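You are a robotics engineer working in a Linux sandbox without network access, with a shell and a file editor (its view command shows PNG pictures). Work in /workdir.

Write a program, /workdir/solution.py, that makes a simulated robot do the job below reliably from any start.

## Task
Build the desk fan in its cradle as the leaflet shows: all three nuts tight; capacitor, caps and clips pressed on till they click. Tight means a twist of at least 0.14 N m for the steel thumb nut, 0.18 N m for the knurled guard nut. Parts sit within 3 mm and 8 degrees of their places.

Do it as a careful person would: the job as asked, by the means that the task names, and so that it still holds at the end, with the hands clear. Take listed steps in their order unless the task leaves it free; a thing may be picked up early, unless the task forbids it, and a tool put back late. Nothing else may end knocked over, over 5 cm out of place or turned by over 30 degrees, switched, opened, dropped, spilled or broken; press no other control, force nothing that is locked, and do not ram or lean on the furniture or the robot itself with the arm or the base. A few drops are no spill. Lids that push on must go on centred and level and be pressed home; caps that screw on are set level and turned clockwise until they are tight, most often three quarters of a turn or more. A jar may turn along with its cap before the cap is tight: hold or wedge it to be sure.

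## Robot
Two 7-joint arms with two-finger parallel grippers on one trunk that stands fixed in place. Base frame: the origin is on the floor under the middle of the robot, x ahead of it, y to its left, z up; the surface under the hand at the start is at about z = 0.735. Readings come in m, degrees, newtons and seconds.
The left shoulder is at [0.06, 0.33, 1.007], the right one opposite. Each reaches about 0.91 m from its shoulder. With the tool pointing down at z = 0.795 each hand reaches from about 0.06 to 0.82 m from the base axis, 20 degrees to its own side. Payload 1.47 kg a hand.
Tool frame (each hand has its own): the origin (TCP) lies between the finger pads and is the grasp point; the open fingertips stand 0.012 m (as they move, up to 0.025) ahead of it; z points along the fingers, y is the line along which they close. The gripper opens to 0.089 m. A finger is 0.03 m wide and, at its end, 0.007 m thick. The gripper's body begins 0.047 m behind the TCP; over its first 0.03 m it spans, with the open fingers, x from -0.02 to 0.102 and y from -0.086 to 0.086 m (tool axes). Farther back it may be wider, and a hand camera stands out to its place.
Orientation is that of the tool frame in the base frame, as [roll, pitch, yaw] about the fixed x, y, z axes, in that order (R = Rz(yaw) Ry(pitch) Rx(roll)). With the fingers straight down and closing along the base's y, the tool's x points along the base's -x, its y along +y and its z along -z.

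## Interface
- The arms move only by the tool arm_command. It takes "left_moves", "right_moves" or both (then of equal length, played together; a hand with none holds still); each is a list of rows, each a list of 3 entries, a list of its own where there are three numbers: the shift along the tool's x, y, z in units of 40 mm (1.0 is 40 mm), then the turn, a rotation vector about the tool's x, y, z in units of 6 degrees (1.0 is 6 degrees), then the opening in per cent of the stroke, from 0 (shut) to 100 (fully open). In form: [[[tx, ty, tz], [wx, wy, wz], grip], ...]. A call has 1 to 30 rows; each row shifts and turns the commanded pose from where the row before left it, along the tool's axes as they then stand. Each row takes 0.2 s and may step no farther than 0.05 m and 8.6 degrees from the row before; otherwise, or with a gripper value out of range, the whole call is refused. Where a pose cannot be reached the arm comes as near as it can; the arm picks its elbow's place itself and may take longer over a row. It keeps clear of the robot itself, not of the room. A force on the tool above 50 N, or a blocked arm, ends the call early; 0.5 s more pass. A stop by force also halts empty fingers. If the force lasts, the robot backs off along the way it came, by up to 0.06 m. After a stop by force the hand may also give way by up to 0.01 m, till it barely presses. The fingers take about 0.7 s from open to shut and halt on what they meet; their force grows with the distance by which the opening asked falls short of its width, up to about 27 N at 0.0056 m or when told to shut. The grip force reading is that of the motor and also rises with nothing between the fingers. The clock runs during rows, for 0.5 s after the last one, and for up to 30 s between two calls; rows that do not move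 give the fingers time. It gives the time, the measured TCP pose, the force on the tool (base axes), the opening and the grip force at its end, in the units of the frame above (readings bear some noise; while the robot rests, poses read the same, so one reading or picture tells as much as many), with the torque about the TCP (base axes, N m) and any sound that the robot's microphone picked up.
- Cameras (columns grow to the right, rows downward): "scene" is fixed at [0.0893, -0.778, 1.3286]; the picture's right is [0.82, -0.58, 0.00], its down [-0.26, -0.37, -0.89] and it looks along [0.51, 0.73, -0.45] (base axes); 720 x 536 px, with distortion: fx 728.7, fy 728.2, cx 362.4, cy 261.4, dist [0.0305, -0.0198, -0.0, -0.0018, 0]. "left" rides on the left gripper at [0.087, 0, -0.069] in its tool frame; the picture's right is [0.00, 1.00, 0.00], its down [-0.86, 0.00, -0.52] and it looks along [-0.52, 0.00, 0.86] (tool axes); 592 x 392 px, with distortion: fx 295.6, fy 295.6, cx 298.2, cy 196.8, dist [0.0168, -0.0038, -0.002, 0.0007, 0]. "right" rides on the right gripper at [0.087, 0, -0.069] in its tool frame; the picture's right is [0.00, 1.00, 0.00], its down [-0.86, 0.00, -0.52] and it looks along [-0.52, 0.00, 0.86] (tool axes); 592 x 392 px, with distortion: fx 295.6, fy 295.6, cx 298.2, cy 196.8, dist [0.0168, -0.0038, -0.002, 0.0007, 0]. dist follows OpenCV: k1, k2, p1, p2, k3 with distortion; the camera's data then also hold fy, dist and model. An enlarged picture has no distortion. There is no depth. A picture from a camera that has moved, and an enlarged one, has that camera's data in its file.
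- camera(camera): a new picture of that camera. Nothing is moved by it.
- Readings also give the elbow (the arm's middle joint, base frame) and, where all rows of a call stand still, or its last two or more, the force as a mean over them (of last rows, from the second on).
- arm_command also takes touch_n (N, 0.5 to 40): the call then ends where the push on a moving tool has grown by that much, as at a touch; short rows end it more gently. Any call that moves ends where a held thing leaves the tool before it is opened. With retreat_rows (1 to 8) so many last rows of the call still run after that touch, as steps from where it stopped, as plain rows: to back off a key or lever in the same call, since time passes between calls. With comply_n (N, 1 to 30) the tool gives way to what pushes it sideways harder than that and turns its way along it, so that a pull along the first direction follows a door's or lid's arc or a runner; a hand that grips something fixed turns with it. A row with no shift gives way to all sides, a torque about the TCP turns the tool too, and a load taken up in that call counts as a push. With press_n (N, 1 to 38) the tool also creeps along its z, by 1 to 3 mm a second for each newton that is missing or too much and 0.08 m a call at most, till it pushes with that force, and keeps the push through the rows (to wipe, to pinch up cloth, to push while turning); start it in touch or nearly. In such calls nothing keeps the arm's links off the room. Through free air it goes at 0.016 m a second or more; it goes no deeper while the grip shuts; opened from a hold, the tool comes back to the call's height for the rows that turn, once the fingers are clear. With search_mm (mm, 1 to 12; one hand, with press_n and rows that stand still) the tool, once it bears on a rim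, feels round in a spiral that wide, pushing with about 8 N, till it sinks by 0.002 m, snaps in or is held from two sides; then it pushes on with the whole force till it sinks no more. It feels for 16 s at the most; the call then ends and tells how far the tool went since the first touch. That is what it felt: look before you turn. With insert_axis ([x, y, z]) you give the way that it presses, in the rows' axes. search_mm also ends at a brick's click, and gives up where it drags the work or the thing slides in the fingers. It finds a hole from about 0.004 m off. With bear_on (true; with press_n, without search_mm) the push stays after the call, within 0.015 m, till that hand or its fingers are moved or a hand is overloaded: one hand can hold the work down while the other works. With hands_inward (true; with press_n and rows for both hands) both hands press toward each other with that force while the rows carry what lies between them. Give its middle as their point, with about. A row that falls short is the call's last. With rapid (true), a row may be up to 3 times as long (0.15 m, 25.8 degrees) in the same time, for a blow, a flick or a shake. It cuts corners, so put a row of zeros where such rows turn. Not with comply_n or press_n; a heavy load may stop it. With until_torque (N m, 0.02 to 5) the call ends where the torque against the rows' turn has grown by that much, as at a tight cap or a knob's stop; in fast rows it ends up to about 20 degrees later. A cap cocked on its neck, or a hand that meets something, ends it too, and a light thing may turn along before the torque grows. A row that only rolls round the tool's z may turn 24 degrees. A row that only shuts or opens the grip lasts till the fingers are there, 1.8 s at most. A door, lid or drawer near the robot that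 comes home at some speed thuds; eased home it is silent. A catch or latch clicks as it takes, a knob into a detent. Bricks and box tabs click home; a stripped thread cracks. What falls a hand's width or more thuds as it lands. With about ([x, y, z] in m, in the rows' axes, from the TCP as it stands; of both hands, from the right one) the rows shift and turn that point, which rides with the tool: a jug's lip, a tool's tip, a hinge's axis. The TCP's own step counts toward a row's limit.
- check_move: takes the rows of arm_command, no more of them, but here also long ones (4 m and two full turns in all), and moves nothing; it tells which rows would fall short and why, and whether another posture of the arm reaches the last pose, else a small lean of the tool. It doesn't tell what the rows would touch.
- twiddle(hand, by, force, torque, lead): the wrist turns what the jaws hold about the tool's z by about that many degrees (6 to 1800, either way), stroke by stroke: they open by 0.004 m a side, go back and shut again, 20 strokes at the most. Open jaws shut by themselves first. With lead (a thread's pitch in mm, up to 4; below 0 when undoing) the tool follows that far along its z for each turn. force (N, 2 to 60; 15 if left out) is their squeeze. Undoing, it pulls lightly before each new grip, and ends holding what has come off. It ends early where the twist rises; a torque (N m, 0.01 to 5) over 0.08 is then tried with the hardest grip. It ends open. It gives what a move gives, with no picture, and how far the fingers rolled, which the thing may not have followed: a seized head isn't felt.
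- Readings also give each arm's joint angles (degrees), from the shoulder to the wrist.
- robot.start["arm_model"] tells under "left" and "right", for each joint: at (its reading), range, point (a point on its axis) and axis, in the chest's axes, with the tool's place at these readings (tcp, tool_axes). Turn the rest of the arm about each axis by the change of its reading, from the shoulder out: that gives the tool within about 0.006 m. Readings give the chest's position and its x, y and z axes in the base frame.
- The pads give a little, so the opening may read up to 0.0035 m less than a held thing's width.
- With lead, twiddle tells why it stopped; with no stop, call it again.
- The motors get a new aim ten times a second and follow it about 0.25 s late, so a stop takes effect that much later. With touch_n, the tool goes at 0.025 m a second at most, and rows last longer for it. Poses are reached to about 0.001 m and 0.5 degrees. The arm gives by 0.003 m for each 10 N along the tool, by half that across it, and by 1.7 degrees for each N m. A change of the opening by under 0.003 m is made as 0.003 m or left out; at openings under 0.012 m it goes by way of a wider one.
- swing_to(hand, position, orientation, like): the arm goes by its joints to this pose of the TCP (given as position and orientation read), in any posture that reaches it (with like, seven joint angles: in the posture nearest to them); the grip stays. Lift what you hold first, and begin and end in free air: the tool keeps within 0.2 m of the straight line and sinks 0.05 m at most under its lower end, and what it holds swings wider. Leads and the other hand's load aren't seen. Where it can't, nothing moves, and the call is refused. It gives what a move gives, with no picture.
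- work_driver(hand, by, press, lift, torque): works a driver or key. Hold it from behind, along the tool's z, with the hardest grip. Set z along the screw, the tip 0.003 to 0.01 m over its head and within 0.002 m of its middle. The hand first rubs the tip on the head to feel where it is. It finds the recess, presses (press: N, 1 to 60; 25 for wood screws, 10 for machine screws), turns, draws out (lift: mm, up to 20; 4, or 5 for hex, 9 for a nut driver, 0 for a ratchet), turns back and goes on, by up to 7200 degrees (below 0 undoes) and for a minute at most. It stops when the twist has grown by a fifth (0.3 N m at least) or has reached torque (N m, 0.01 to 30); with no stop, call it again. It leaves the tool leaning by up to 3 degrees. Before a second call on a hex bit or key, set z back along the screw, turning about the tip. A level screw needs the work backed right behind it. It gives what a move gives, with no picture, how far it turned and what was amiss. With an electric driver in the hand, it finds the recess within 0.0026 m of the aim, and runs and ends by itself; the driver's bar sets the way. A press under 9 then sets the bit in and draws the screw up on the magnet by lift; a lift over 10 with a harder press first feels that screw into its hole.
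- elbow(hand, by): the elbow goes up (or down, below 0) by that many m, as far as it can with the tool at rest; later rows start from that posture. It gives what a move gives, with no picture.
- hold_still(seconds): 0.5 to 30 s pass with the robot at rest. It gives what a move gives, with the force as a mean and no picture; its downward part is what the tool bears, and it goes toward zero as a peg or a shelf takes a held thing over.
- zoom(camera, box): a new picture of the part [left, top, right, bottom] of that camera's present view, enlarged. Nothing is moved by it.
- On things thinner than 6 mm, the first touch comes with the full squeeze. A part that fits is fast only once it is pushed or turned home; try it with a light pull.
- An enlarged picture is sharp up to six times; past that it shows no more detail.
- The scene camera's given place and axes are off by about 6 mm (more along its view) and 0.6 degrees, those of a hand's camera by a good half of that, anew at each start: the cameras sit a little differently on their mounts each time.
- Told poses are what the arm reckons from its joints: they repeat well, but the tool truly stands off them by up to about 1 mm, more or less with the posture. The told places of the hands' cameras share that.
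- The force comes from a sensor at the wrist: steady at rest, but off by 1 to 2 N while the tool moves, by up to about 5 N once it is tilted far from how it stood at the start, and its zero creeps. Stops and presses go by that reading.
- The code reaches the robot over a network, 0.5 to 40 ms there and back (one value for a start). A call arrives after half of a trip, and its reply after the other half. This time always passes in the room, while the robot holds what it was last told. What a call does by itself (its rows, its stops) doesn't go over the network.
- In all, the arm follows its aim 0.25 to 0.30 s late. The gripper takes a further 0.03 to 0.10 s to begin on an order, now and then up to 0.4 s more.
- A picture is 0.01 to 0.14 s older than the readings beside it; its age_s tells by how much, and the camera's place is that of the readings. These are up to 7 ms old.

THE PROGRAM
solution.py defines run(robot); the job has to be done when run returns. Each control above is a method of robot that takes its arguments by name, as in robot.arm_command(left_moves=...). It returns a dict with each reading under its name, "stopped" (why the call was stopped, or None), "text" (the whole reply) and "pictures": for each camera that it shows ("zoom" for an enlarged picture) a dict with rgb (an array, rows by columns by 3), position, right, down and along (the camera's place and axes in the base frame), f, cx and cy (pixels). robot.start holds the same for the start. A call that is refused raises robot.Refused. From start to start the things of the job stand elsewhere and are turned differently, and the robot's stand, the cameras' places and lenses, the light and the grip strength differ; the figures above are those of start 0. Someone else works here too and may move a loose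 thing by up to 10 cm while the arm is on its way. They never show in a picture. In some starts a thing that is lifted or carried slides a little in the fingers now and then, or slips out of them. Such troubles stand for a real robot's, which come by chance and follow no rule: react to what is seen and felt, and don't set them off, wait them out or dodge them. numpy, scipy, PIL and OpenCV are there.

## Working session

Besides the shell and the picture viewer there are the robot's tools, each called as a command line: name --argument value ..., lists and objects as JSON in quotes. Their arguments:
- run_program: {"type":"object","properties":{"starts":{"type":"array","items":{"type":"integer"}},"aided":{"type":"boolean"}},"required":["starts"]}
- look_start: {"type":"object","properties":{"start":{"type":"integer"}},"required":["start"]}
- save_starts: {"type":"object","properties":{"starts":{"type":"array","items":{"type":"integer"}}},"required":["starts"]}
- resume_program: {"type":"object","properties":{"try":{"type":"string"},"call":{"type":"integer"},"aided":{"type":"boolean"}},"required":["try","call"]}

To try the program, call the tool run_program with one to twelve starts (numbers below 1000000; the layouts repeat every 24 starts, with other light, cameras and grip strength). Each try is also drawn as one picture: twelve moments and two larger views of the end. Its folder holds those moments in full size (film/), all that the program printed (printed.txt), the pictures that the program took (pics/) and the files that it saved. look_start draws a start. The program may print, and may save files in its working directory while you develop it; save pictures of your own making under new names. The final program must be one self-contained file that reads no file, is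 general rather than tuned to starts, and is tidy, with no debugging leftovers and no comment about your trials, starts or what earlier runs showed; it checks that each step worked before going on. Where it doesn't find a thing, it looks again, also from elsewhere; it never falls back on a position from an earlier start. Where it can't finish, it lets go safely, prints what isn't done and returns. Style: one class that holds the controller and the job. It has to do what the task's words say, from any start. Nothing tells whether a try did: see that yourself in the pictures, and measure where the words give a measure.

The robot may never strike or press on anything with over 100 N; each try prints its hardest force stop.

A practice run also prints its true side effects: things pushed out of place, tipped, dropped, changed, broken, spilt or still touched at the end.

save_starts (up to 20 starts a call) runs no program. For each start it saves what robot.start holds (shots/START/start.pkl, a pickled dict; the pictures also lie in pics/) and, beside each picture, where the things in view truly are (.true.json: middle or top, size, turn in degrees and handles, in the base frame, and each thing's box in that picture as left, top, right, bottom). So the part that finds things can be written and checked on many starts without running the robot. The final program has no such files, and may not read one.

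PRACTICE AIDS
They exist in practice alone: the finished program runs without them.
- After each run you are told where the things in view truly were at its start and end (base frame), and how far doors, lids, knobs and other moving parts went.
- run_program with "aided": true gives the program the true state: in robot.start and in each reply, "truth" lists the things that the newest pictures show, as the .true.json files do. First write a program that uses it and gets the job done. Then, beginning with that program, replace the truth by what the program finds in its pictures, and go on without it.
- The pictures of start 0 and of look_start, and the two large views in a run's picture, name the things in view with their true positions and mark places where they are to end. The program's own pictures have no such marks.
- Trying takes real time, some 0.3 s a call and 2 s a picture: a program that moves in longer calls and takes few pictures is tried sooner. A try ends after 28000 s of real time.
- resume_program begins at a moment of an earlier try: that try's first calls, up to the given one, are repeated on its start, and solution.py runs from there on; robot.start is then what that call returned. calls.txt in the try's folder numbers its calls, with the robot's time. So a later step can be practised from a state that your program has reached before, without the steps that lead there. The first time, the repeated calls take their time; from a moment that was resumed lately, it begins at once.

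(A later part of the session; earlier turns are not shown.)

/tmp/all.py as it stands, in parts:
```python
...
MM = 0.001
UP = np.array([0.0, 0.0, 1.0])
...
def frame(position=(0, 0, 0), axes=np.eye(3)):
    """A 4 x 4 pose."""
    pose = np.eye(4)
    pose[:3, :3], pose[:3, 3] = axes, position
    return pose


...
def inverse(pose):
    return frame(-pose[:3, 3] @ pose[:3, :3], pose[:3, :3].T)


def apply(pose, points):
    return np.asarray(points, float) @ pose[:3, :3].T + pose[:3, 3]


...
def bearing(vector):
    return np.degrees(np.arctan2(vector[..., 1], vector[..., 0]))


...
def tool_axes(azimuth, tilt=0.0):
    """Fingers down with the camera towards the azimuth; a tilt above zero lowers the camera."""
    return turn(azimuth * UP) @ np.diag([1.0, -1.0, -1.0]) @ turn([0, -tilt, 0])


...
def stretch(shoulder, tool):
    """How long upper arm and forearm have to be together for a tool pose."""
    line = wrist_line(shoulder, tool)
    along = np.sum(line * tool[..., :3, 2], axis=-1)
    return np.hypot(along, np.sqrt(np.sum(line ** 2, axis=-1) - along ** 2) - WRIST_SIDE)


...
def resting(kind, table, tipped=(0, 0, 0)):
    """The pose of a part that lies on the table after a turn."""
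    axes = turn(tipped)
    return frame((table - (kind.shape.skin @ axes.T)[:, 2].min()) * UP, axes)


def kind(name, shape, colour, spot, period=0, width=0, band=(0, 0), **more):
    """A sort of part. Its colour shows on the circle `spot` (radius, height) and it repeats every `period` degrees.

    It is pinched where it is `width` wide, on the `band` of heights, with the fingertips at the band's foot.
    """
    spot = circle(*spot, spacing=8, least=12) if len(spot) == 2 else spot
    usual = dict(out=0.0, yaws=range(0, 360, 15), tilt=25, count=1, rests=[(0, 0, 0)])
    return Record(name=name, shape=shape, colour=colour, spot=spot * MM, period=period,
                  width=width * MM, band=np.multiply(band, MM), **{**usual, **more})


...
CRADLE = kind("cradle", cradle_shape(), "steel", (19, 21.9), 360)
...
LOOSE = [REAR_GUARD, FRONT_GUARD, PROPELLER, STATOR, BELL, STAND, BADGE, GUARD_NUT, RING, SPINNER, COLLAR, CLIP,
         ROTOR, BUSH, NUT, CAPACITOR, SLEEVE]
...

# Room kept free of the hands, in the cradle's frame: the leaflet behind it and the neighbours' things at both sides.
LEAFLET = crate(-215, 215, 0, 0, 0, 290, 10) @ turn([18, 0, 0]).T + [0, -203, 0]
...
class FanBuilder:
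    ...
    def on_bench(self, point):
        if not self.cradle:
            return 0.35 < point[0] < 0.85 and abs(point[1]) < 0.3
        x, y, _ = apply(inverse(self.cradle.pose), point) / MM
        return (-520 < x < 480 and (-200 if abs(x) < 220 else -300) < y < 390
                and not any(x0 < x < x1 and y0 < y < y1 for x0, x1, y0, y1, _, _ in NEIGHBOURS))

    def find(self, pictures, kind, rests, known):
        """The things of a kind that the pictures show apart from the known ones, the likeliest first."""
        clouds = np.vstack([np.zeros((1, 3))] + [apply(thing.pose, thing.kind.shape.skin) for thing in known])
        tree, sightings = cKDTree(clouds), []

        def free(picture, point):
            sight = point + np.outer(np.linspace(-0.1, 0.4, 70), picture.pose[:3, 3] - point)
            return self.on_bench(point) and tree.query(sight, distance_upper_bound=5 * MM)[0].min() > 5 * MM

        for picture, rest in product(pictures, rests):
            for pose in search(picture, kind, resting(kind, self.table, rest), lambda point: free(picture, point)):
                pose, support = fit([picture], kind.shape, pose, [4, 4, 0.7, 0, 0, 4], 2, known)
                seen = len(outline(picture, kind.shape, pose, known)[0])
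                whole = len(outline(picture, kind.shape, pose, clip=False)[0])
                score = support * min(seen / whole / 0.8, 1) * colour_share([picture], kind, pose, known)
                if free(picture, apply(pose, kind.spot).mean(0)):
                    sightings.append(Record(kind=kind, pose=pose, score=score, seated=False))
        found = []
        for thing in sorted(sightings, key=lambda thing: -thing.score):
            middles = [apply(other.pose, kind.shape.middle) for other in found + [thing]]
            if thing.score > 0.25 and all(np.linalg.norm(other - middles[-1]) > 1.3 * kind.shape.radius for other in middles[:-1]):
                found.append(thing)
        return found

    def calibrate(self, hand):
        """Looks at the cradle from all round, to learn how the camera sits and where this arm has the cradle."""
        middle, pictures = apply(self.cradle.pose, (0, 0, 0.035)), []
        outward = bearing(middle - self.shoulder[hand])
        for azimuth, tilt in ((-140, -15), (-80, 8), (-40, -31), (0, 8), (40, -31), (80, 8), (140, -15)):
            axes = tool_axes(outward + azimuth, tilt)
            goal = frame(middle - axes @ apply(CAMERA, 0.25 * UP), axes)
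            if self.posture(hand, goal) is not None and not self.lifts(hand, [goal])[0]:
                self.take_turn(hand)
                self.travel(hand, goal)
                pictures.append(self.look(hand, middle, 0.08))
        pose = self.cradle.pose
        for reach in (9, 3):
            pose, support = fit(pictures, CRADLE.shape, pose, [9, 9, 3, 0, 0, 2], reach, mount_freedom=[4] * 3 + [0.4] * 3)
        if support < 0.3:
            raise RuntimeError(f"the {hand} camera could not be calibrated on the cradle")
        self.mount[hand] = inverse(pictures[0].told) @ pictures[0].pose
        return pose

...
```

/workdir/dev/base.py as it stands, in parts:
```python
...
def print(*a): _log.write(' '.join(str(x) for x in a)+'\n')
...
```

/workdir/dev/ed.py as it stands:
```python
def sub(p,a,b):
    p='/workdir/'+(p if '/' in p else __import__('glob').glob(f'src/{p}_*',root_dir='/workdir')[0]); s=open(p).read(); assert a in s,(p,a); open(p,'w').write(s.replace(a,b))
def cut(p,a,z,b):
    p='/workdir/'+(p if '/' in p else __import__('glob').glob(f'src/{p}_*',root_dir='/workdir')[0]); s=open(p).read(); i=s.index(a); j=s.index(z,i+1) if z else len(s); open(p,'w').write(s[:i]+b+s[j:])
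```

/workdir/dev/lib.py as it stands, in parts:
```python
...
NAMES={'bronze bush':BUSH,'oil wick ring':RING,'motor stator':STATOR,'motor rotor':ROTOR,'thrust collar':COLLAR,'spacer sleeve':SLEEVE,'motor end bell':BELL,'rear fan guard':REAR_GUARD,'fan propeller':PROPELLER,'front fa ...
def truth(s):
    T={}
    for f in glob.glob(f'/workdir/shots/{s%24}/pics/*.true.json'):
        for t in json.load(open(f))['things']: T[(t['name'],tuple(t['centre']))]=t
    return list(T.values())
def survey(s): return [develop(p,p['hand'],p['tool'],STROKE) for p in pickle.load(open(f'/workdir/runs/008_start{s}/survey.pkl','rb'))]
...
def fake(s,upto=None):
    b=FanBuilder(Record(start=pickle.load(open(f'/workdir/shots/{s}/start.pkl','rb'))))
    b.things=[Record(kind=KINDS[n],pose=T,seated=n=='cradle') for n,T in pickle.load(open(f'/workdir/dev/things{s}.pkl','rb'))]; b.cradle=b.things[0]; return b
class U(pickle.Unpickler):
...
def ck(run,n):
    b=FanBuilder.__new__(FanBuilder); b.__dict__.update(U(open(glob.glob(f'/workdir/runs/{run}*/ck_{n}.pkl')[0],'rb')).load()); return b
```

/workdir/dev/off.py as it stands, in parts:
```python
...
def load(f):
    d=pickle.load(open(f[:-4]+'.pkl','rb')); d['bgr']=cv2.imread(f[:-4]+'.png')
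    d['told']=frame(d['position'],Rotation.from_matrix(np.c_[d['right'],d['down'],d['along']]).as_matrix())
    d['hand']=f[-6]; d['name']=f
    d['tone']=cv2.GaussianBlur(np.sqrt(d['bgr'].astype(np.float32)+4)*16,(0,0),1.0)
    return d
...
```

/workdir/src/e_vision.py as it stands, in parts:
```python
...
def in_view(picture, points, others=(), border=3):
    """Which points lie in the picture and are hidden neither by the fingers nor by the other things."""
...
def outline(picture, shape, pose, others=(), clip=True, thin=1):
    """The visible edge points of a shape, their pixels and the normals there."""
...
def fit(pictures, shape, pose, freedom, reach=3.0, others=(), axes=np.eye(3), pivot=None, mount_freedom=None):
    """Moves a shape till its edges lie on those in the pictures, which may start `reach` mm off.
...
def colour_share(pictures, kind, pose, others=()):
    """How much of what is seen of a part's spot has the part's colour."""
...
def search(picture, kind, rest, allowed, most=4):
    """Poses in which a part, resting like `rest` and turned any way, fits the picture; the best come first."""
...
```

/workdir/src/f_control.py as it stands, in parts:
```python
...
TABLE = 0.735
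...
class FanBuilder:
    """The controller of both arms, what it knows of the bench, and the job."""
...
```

```bash
cd /workdir; python3 - <<'E'
exec(open('dev/ed.py').read())
cut('g','    def find(self','    def calibrate','''    def find(self, pictures, kind, rests, known):
        """The things of a kind that the pictures show apart from the known ones, the likeliest first.

        Each of the rests is a way in which the thing may lie, as a pose over the origin.
        """
        clouds = np.vstack([np.zeros((1, 3))] + [apply(thing.pose, thing.kind.shape.skin) for thing in known])
        tree, sightings = cKDTree(clouds), []

        def free(picture, point, rest):
            if apply(rest, kind.shape.skin)[:, 2].min() > self.table + BOARD[5] / 2:
                local = apply(inverse(self.cradle.pose), point)
                return np.all((local > BOARD[:3]) & (local < BOARD[3:] + UP)) and tree.query(point)[0] > 3 * MM
            sight = point + np.outer(np.linspace(-0.1, 0.4, 70), picture.pose[:3, 3] - point)
            return self.on_bench(point) and tree.query(sight, distance_upper_bound=5 * MM)[0].min() > 5 * MM

        for picture, rest in product(pictures, rests):
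            for pose in search(picture, kind, rest, lambda point: free(picture, point, rest)):
                pose, score, seen = likeness(picture, kind, pose, 4, known)
                if score * seen > 0.25 and free(picture, apply(pose, kind.spot).mean(0), rest):
                    sightings.append(Record(kind=kind, pose=pose, score=score * seen, seated=False, ready=False))
        sightings = sorted(sightings, key=lambda thing: -thing.score)[:14]
        for thing in sightings:
            spot = apply(thing.pose, kind.spot)
            views = [likeness(picture, kind, thing.pose, 1.5, known)[1:] for picture in pictures
                     if in_view(picture, spot, known).mean() > 0.6]
            thing.score = (thing.score + sum(score * seen for score, seen in views)) / (1 + sum(seen for _, seen in views))
        found = []
        for thing in sorted(sightings, key=lambda thing: -thing.score):
            gaps = [np.linalg.norm(centre(other) - centre(thing)) for other in found]
            if thing.score > 0.25 and min(gaps, default=1) > 1.3 * kind.shape.radius:
                found.append(thing)
        return found

''')
sub('e','''

HANDS = ''','''

HANDS = ''') if 'HANDS = ' in open('src/e_vision.py').read() else None
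s=open('src/e_vision.py').read().rstrip('\n')
s+='''


def likeness(picture, kind, pose, freedom, others):
    """A resting part fitted to a picture: its pose, how well edges and colour agree, and how fully it is seen."""
    pose, support = fit([picture], kind.shape, pose, [freedom, freedom, 0.7, 0, 0, freedom], min(freedom, 2), others)
    seen = len(outline(picture, kind.shape, pose, others)[0]) / len(outline(picture, kind.shape, pose, clip=False)[0])
    return pose, support * colour_share([picture], kind, pose, others), min(seen / 0.8, 1)


'''
open('src/e_vision.py','w').write(s)
sub('d','''def kind(name,''','''def centre(thing):
    return apply(thing.pose, thing.kind.shape.middle)


def kind(name,''')
sub('d','''# Room kept free''','''BOARD = np.array([-70, -50, 0, 70, 65, 16]) * MM

# Room kept free''')
E
tail -5 src/e_vision.py; head -5 src/f_control.py
cat > /tmp/c2.py <<'E'
exec(open('/workdir/dev/lib.py').read())
def fake(s):
    st=pickle.load(open(f'/workdir/shots/{s}/start.pkl','rb')); b=FanBuilder(Record(start=st)); return b
R=lambda k:[resting(k,TABLE,r) for r in k.rests]
for s in map(int,sys.argv[1:]):
    t0=time.time(); P=survey(s); TR=truth(s); b=fake(s)
    F=b.find(P,CRADLE,R(CRADLE),[]); print([round(f.score,2) for f in F[:2]],end=' '); b.cradle=F[0]; b.cradle.seated=True; b.things=[b.cradle]; t1=time.time()
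    def who(e):
        c=apply(e.pose,e.kind.shape.middle)
        if not any(e.kind is k for k in NAMES.values()): return '?'
        return '*' if any(NAMES.get(t['name']) is e.kind and np.linalg.norm((t['centre']-c)[:2])<0.018 for t in TR) else 'x'
    out=[]
    for k in LOOSE:
        F=b.find(P,k,R(k),b.things); b.things+=F[:k.count]
        out.append(k.name.replace(' ','')[:5]+' '+','.join(f'{e.score*100:.0f}{who(e)}' for e in F[:k.count+1]))
    print(s,f'{t1-t0:.0f}s {time.time()-t1:.0f}s','; '.join(out))
    pickle.dump([(t.kind.name,t.pose) for t in b.things],open(f'/workdir/dev/things{s}.pkl','wb'))
E
export OMP_NUM_THREADS=1; (python3 /tmp/c2.py 4 5 7 8 & python3 /tmp/c2.py 10 11 16 23; wait) 2>&1 | cut -c1-330
```

```text
    pose, support = fit([picture], kind.shape, pose, [freedom, freedom, 0.7, 0, 0, freedom], min(freedom, 2), others)
    seen = len(outline(picture, kind.shape, pose, others)[0]) / len(outline(picture, kind.shape, pose, clip=False)[0])
    return pose, support * colour_share([picture], kind, pose, others), min(seen / 0.8, 1)


HANDS = ("left", "right")
TABLE = 0.735
SIDE = dict(left=1, right=-1)
VIEWS = ([(0.36, 0.24), (0.56, 0.3), (0.74, 0.27), (0.52, 0), (0.36, -0.24), (0.56, -0.3), (0.74, -0.27), (0.72, -0.02)],
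         [(0.3, 0), (0.45, 0.36), (0.68, 0.38), (0.66, 0.12), (0.45, -0.1), (0.45, -0.38), (0.68, -0.38), (0.73, -0.14)])
[np.float64(0.42)] 4 32s 85s rearg 49*,32x; front 59*; prope 60*; stato 43*; endbe 43*; woode 63?; badge 37?; guard 38*; oilwi 62*; spinn 30*; thrus 53*; guard 39?,36?; rotor 45*; bronz 43*; thumb 46*,38*; capac 51*,28x; space 40*,39*
[np.float64(0.43)] 5 50s 100s rearg 56*,31x; front 64*; prope 63*; stato 42*; endbe 62*; woode 61?; badge 39?; guard 38*; oilwi 44*; spinn 40*; thrus 46*; guard 38?,35?; rotor 31*; bronz 41*; thumb 46*,46*,27x; capac 55*,28x; space 55*,43*
[np.float64(0.52)] 7 19s 76s rearg 62*; front 67*; prope 62*; stato 56*; endbe 53*; woode 61?; badge 49?; guard 50*; oilwi 62*; spinn 33*; thrus 60*; guard 41?,38?; rotor 52*; bronz 43*; thumb 62*,54*; capac 44*,28x; space 45*,41*
[np.float64(0.47)] 8 24s 72s rearg 57*,27x; front 60*; prope 62*; stato 41*; endbe 52*; woode 64?; badge 40?; guard 45*; oilwi 59*; spinn 38*; thrus 53*; guard 49?,43?; rotor 46*; bronz 42*; thumb 56*,47*,26x; capac 52*,26x; space 41*,38*
[np.float64(0.5), np.float64(0.27)] 10 42s 91s rearg 64*,27x; front 63*; prope 68*; stato 41*; endbe 49*; woode 64?; badge 39?; guard 60*; oilwi 56*; spinn 47*; thrus 44*; guard 46?,44?; rotor 29x,28*; bronz 52*; thumb 62*,53*,26x; capac 48*,35x; space 49*,44*
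[np.float64(0.43)] 11 23s 85s rearg 48*; front 65*; prope 55*; stato 54*; endbe 40*; woode 62?; badge 52?; guard 35*; oilwi 53*; spinn 39*; thrus 52*; guard 38?,31?; rotor 28*; bronz 52*; thumb 52*,45*; capac 46*,27x; space 49*,46*
[np.float64(0.33)] 16 30s 89s rearg 62*,27x; front 56*; prope 62*; stato 38*; endbe 37*; woode 37?; badge 29?; guard 38*; oilwi 62*; spinn 45*; thrus 56*; guard 26?; rotor 37*,28x; bronz 37*; thumb 56*,47*; capac 29*,26x; space 38*,33*
[np.float64(0.4)] 23 31s 83s rearg 55*; front 57*; prope 47*; stato 38*; endbe 48*; woode 45?; badge 25?; guard 38*; oilwi 46*; spinn 31*; thrus 38*; guard 31?,26?; rotor 44*; bronz 32*; thumb 40*,39*; capac 42*,28x; space 34*,33*
```

```bash
cd /workdir; grep -n -A9 "STEP 9" runs/018_start0/log.txt | cut -c1-200; grep -n -B1 -A8 -m1 "take_stock" runs/018_start0/log.txt | cut -c1-120 | head -3; cat > /tmp/c5.py <<'E'
exec(open('/workdir/dev/lib.py').read())
b=ck('018',10); m=b.models['left']; print(np.array(m['range']).tolist()); print(np.array(m['point']), m['tcp'])
for s in (4,5,7,8,10,11,16,23):
    b=fake(s); c=b.cradle.pose; 
    T=frame(apply(c,(0,0,.178+.027)),tool_axes(0)); print(s,c[:2,3],round(bearing(c[:3,0])),[round(stretch(b.shoulder[h],T),3) for h in HANDS],b.shoulder['left'])
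E
python3 /tmp/c5.py
```

```text
75:STEP 9 thumb nut
76-  plan 0s thumb nut None
77-  plan 0s thumb nut ('left', np.float64(5.6), -24, 0, 1.5, 'open', 30, 'az', -30, -60)
78-  plan 0s thumb nut ('left', np.float64(1.5), 0, 0, np.float64(5.0), 'open', 30, 'az', -45, -60)
79-    #279 arm_c l 13  t 510.50 [776.3  10.8 829.3] F [-0.2, -0.1, 0.0] T 0.01 az -30 w 49.60 0.10  
80-    #280 arm_c l 5  t 512.10 [774.1  11.3 889.8] F [-0.1, -0.1, -0.1] T 0.00 az -30 w 49.60 0.00  
81-    #281 arm_c l 30  t 518.70 [ 298.3  239.  1031.9] F [-0.1, 0.4, -0.1] T -0.03 az 0 w 88.70 0.00  
82-    #282 arm_c l 1  t 519.50 [ 303.2  240.3 1040.1] F [-0.2, -0.1, -0.1] T 0.00 az 0 w 88.70 0.00  
83-    #285 arm_c l 14  t 523.00 [ 503.2  300.3 1040.1] F [-0.2, 0.1, 0.2] T -0.01 az 0 w 88.70 0.00  
84-    #288 arm_c l 13  t 526.30 [ 682.7  269.5 1040. ] F [-0.2, 0.3, -0.2] T -0.02 az 0 w 88.70 0.10  
95-    #309 arm_c r 16  t 556.60 [ 662.6  -21.1 1040.8] F [-0.7, -0.6, -0.2] T 0.02 az 0 w 27.90 0.10  
96:  take_stock 29s rear guard 0.59 [760. 299.] 0; front guard 0.63 [ 750. -228.] 0; propeller 0.60 [584. 346.] 0; woode
97-  plan 0s thumb nut None
[[-175.0, 175.0], [-116.0, 118.0], [-175.0, 175.0], [-3.0, 181.0], [-175.0, 175.0], [-95.0, 178.0], [-175.0, 175.0]]
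[[0.06 0.33 0.  ]
 [0.06 0.33 0.  ]
 [0.02 0.46 0.26]
 [0.07 0.44 0.28]
 [0.39 0.29 0.25]
 [0.39 0.29 0.25]
 [0.45 0.25 0.16]] [0.4544, 0.2545, 0.008]
4 [0.59 0.04] 90 [np.float64(0.554), np.float64(0.596)] [0.06 0.33 1.01]
5 [ 0.59 -0.06] 90 [np.float64(0.612), np.float64(0.551)] [0.06 0.33 1.01]
7 [ 0.63 -0.1 ] 90 [np.float64(0.668), np.float64(0.57)] [0.06 0.33 1.01]
8 [0.69 0.05] 90 [np.float64(0.643), np.float64(0.683)] [0.06 0.33 1.01]
10 [ 0.64 -0.  ] 90 [np.float64(0.62), np.float64(0.616)] [0.06 0.33 1.01]
11 [ 0.59 -0.05] 90 [np.float64(0.61), np.float64(0.556)] [0.06 0.33 1.01]
16 [0.65 0.09] 89 [np.float64(0.587), np.float64(0.669)] [0.06 0.33 1.01]
23 [ 0.59 -0.06] 90 [np.float64(0.606), np.float64(0.546)] [0.06 0.33 1.01]
```

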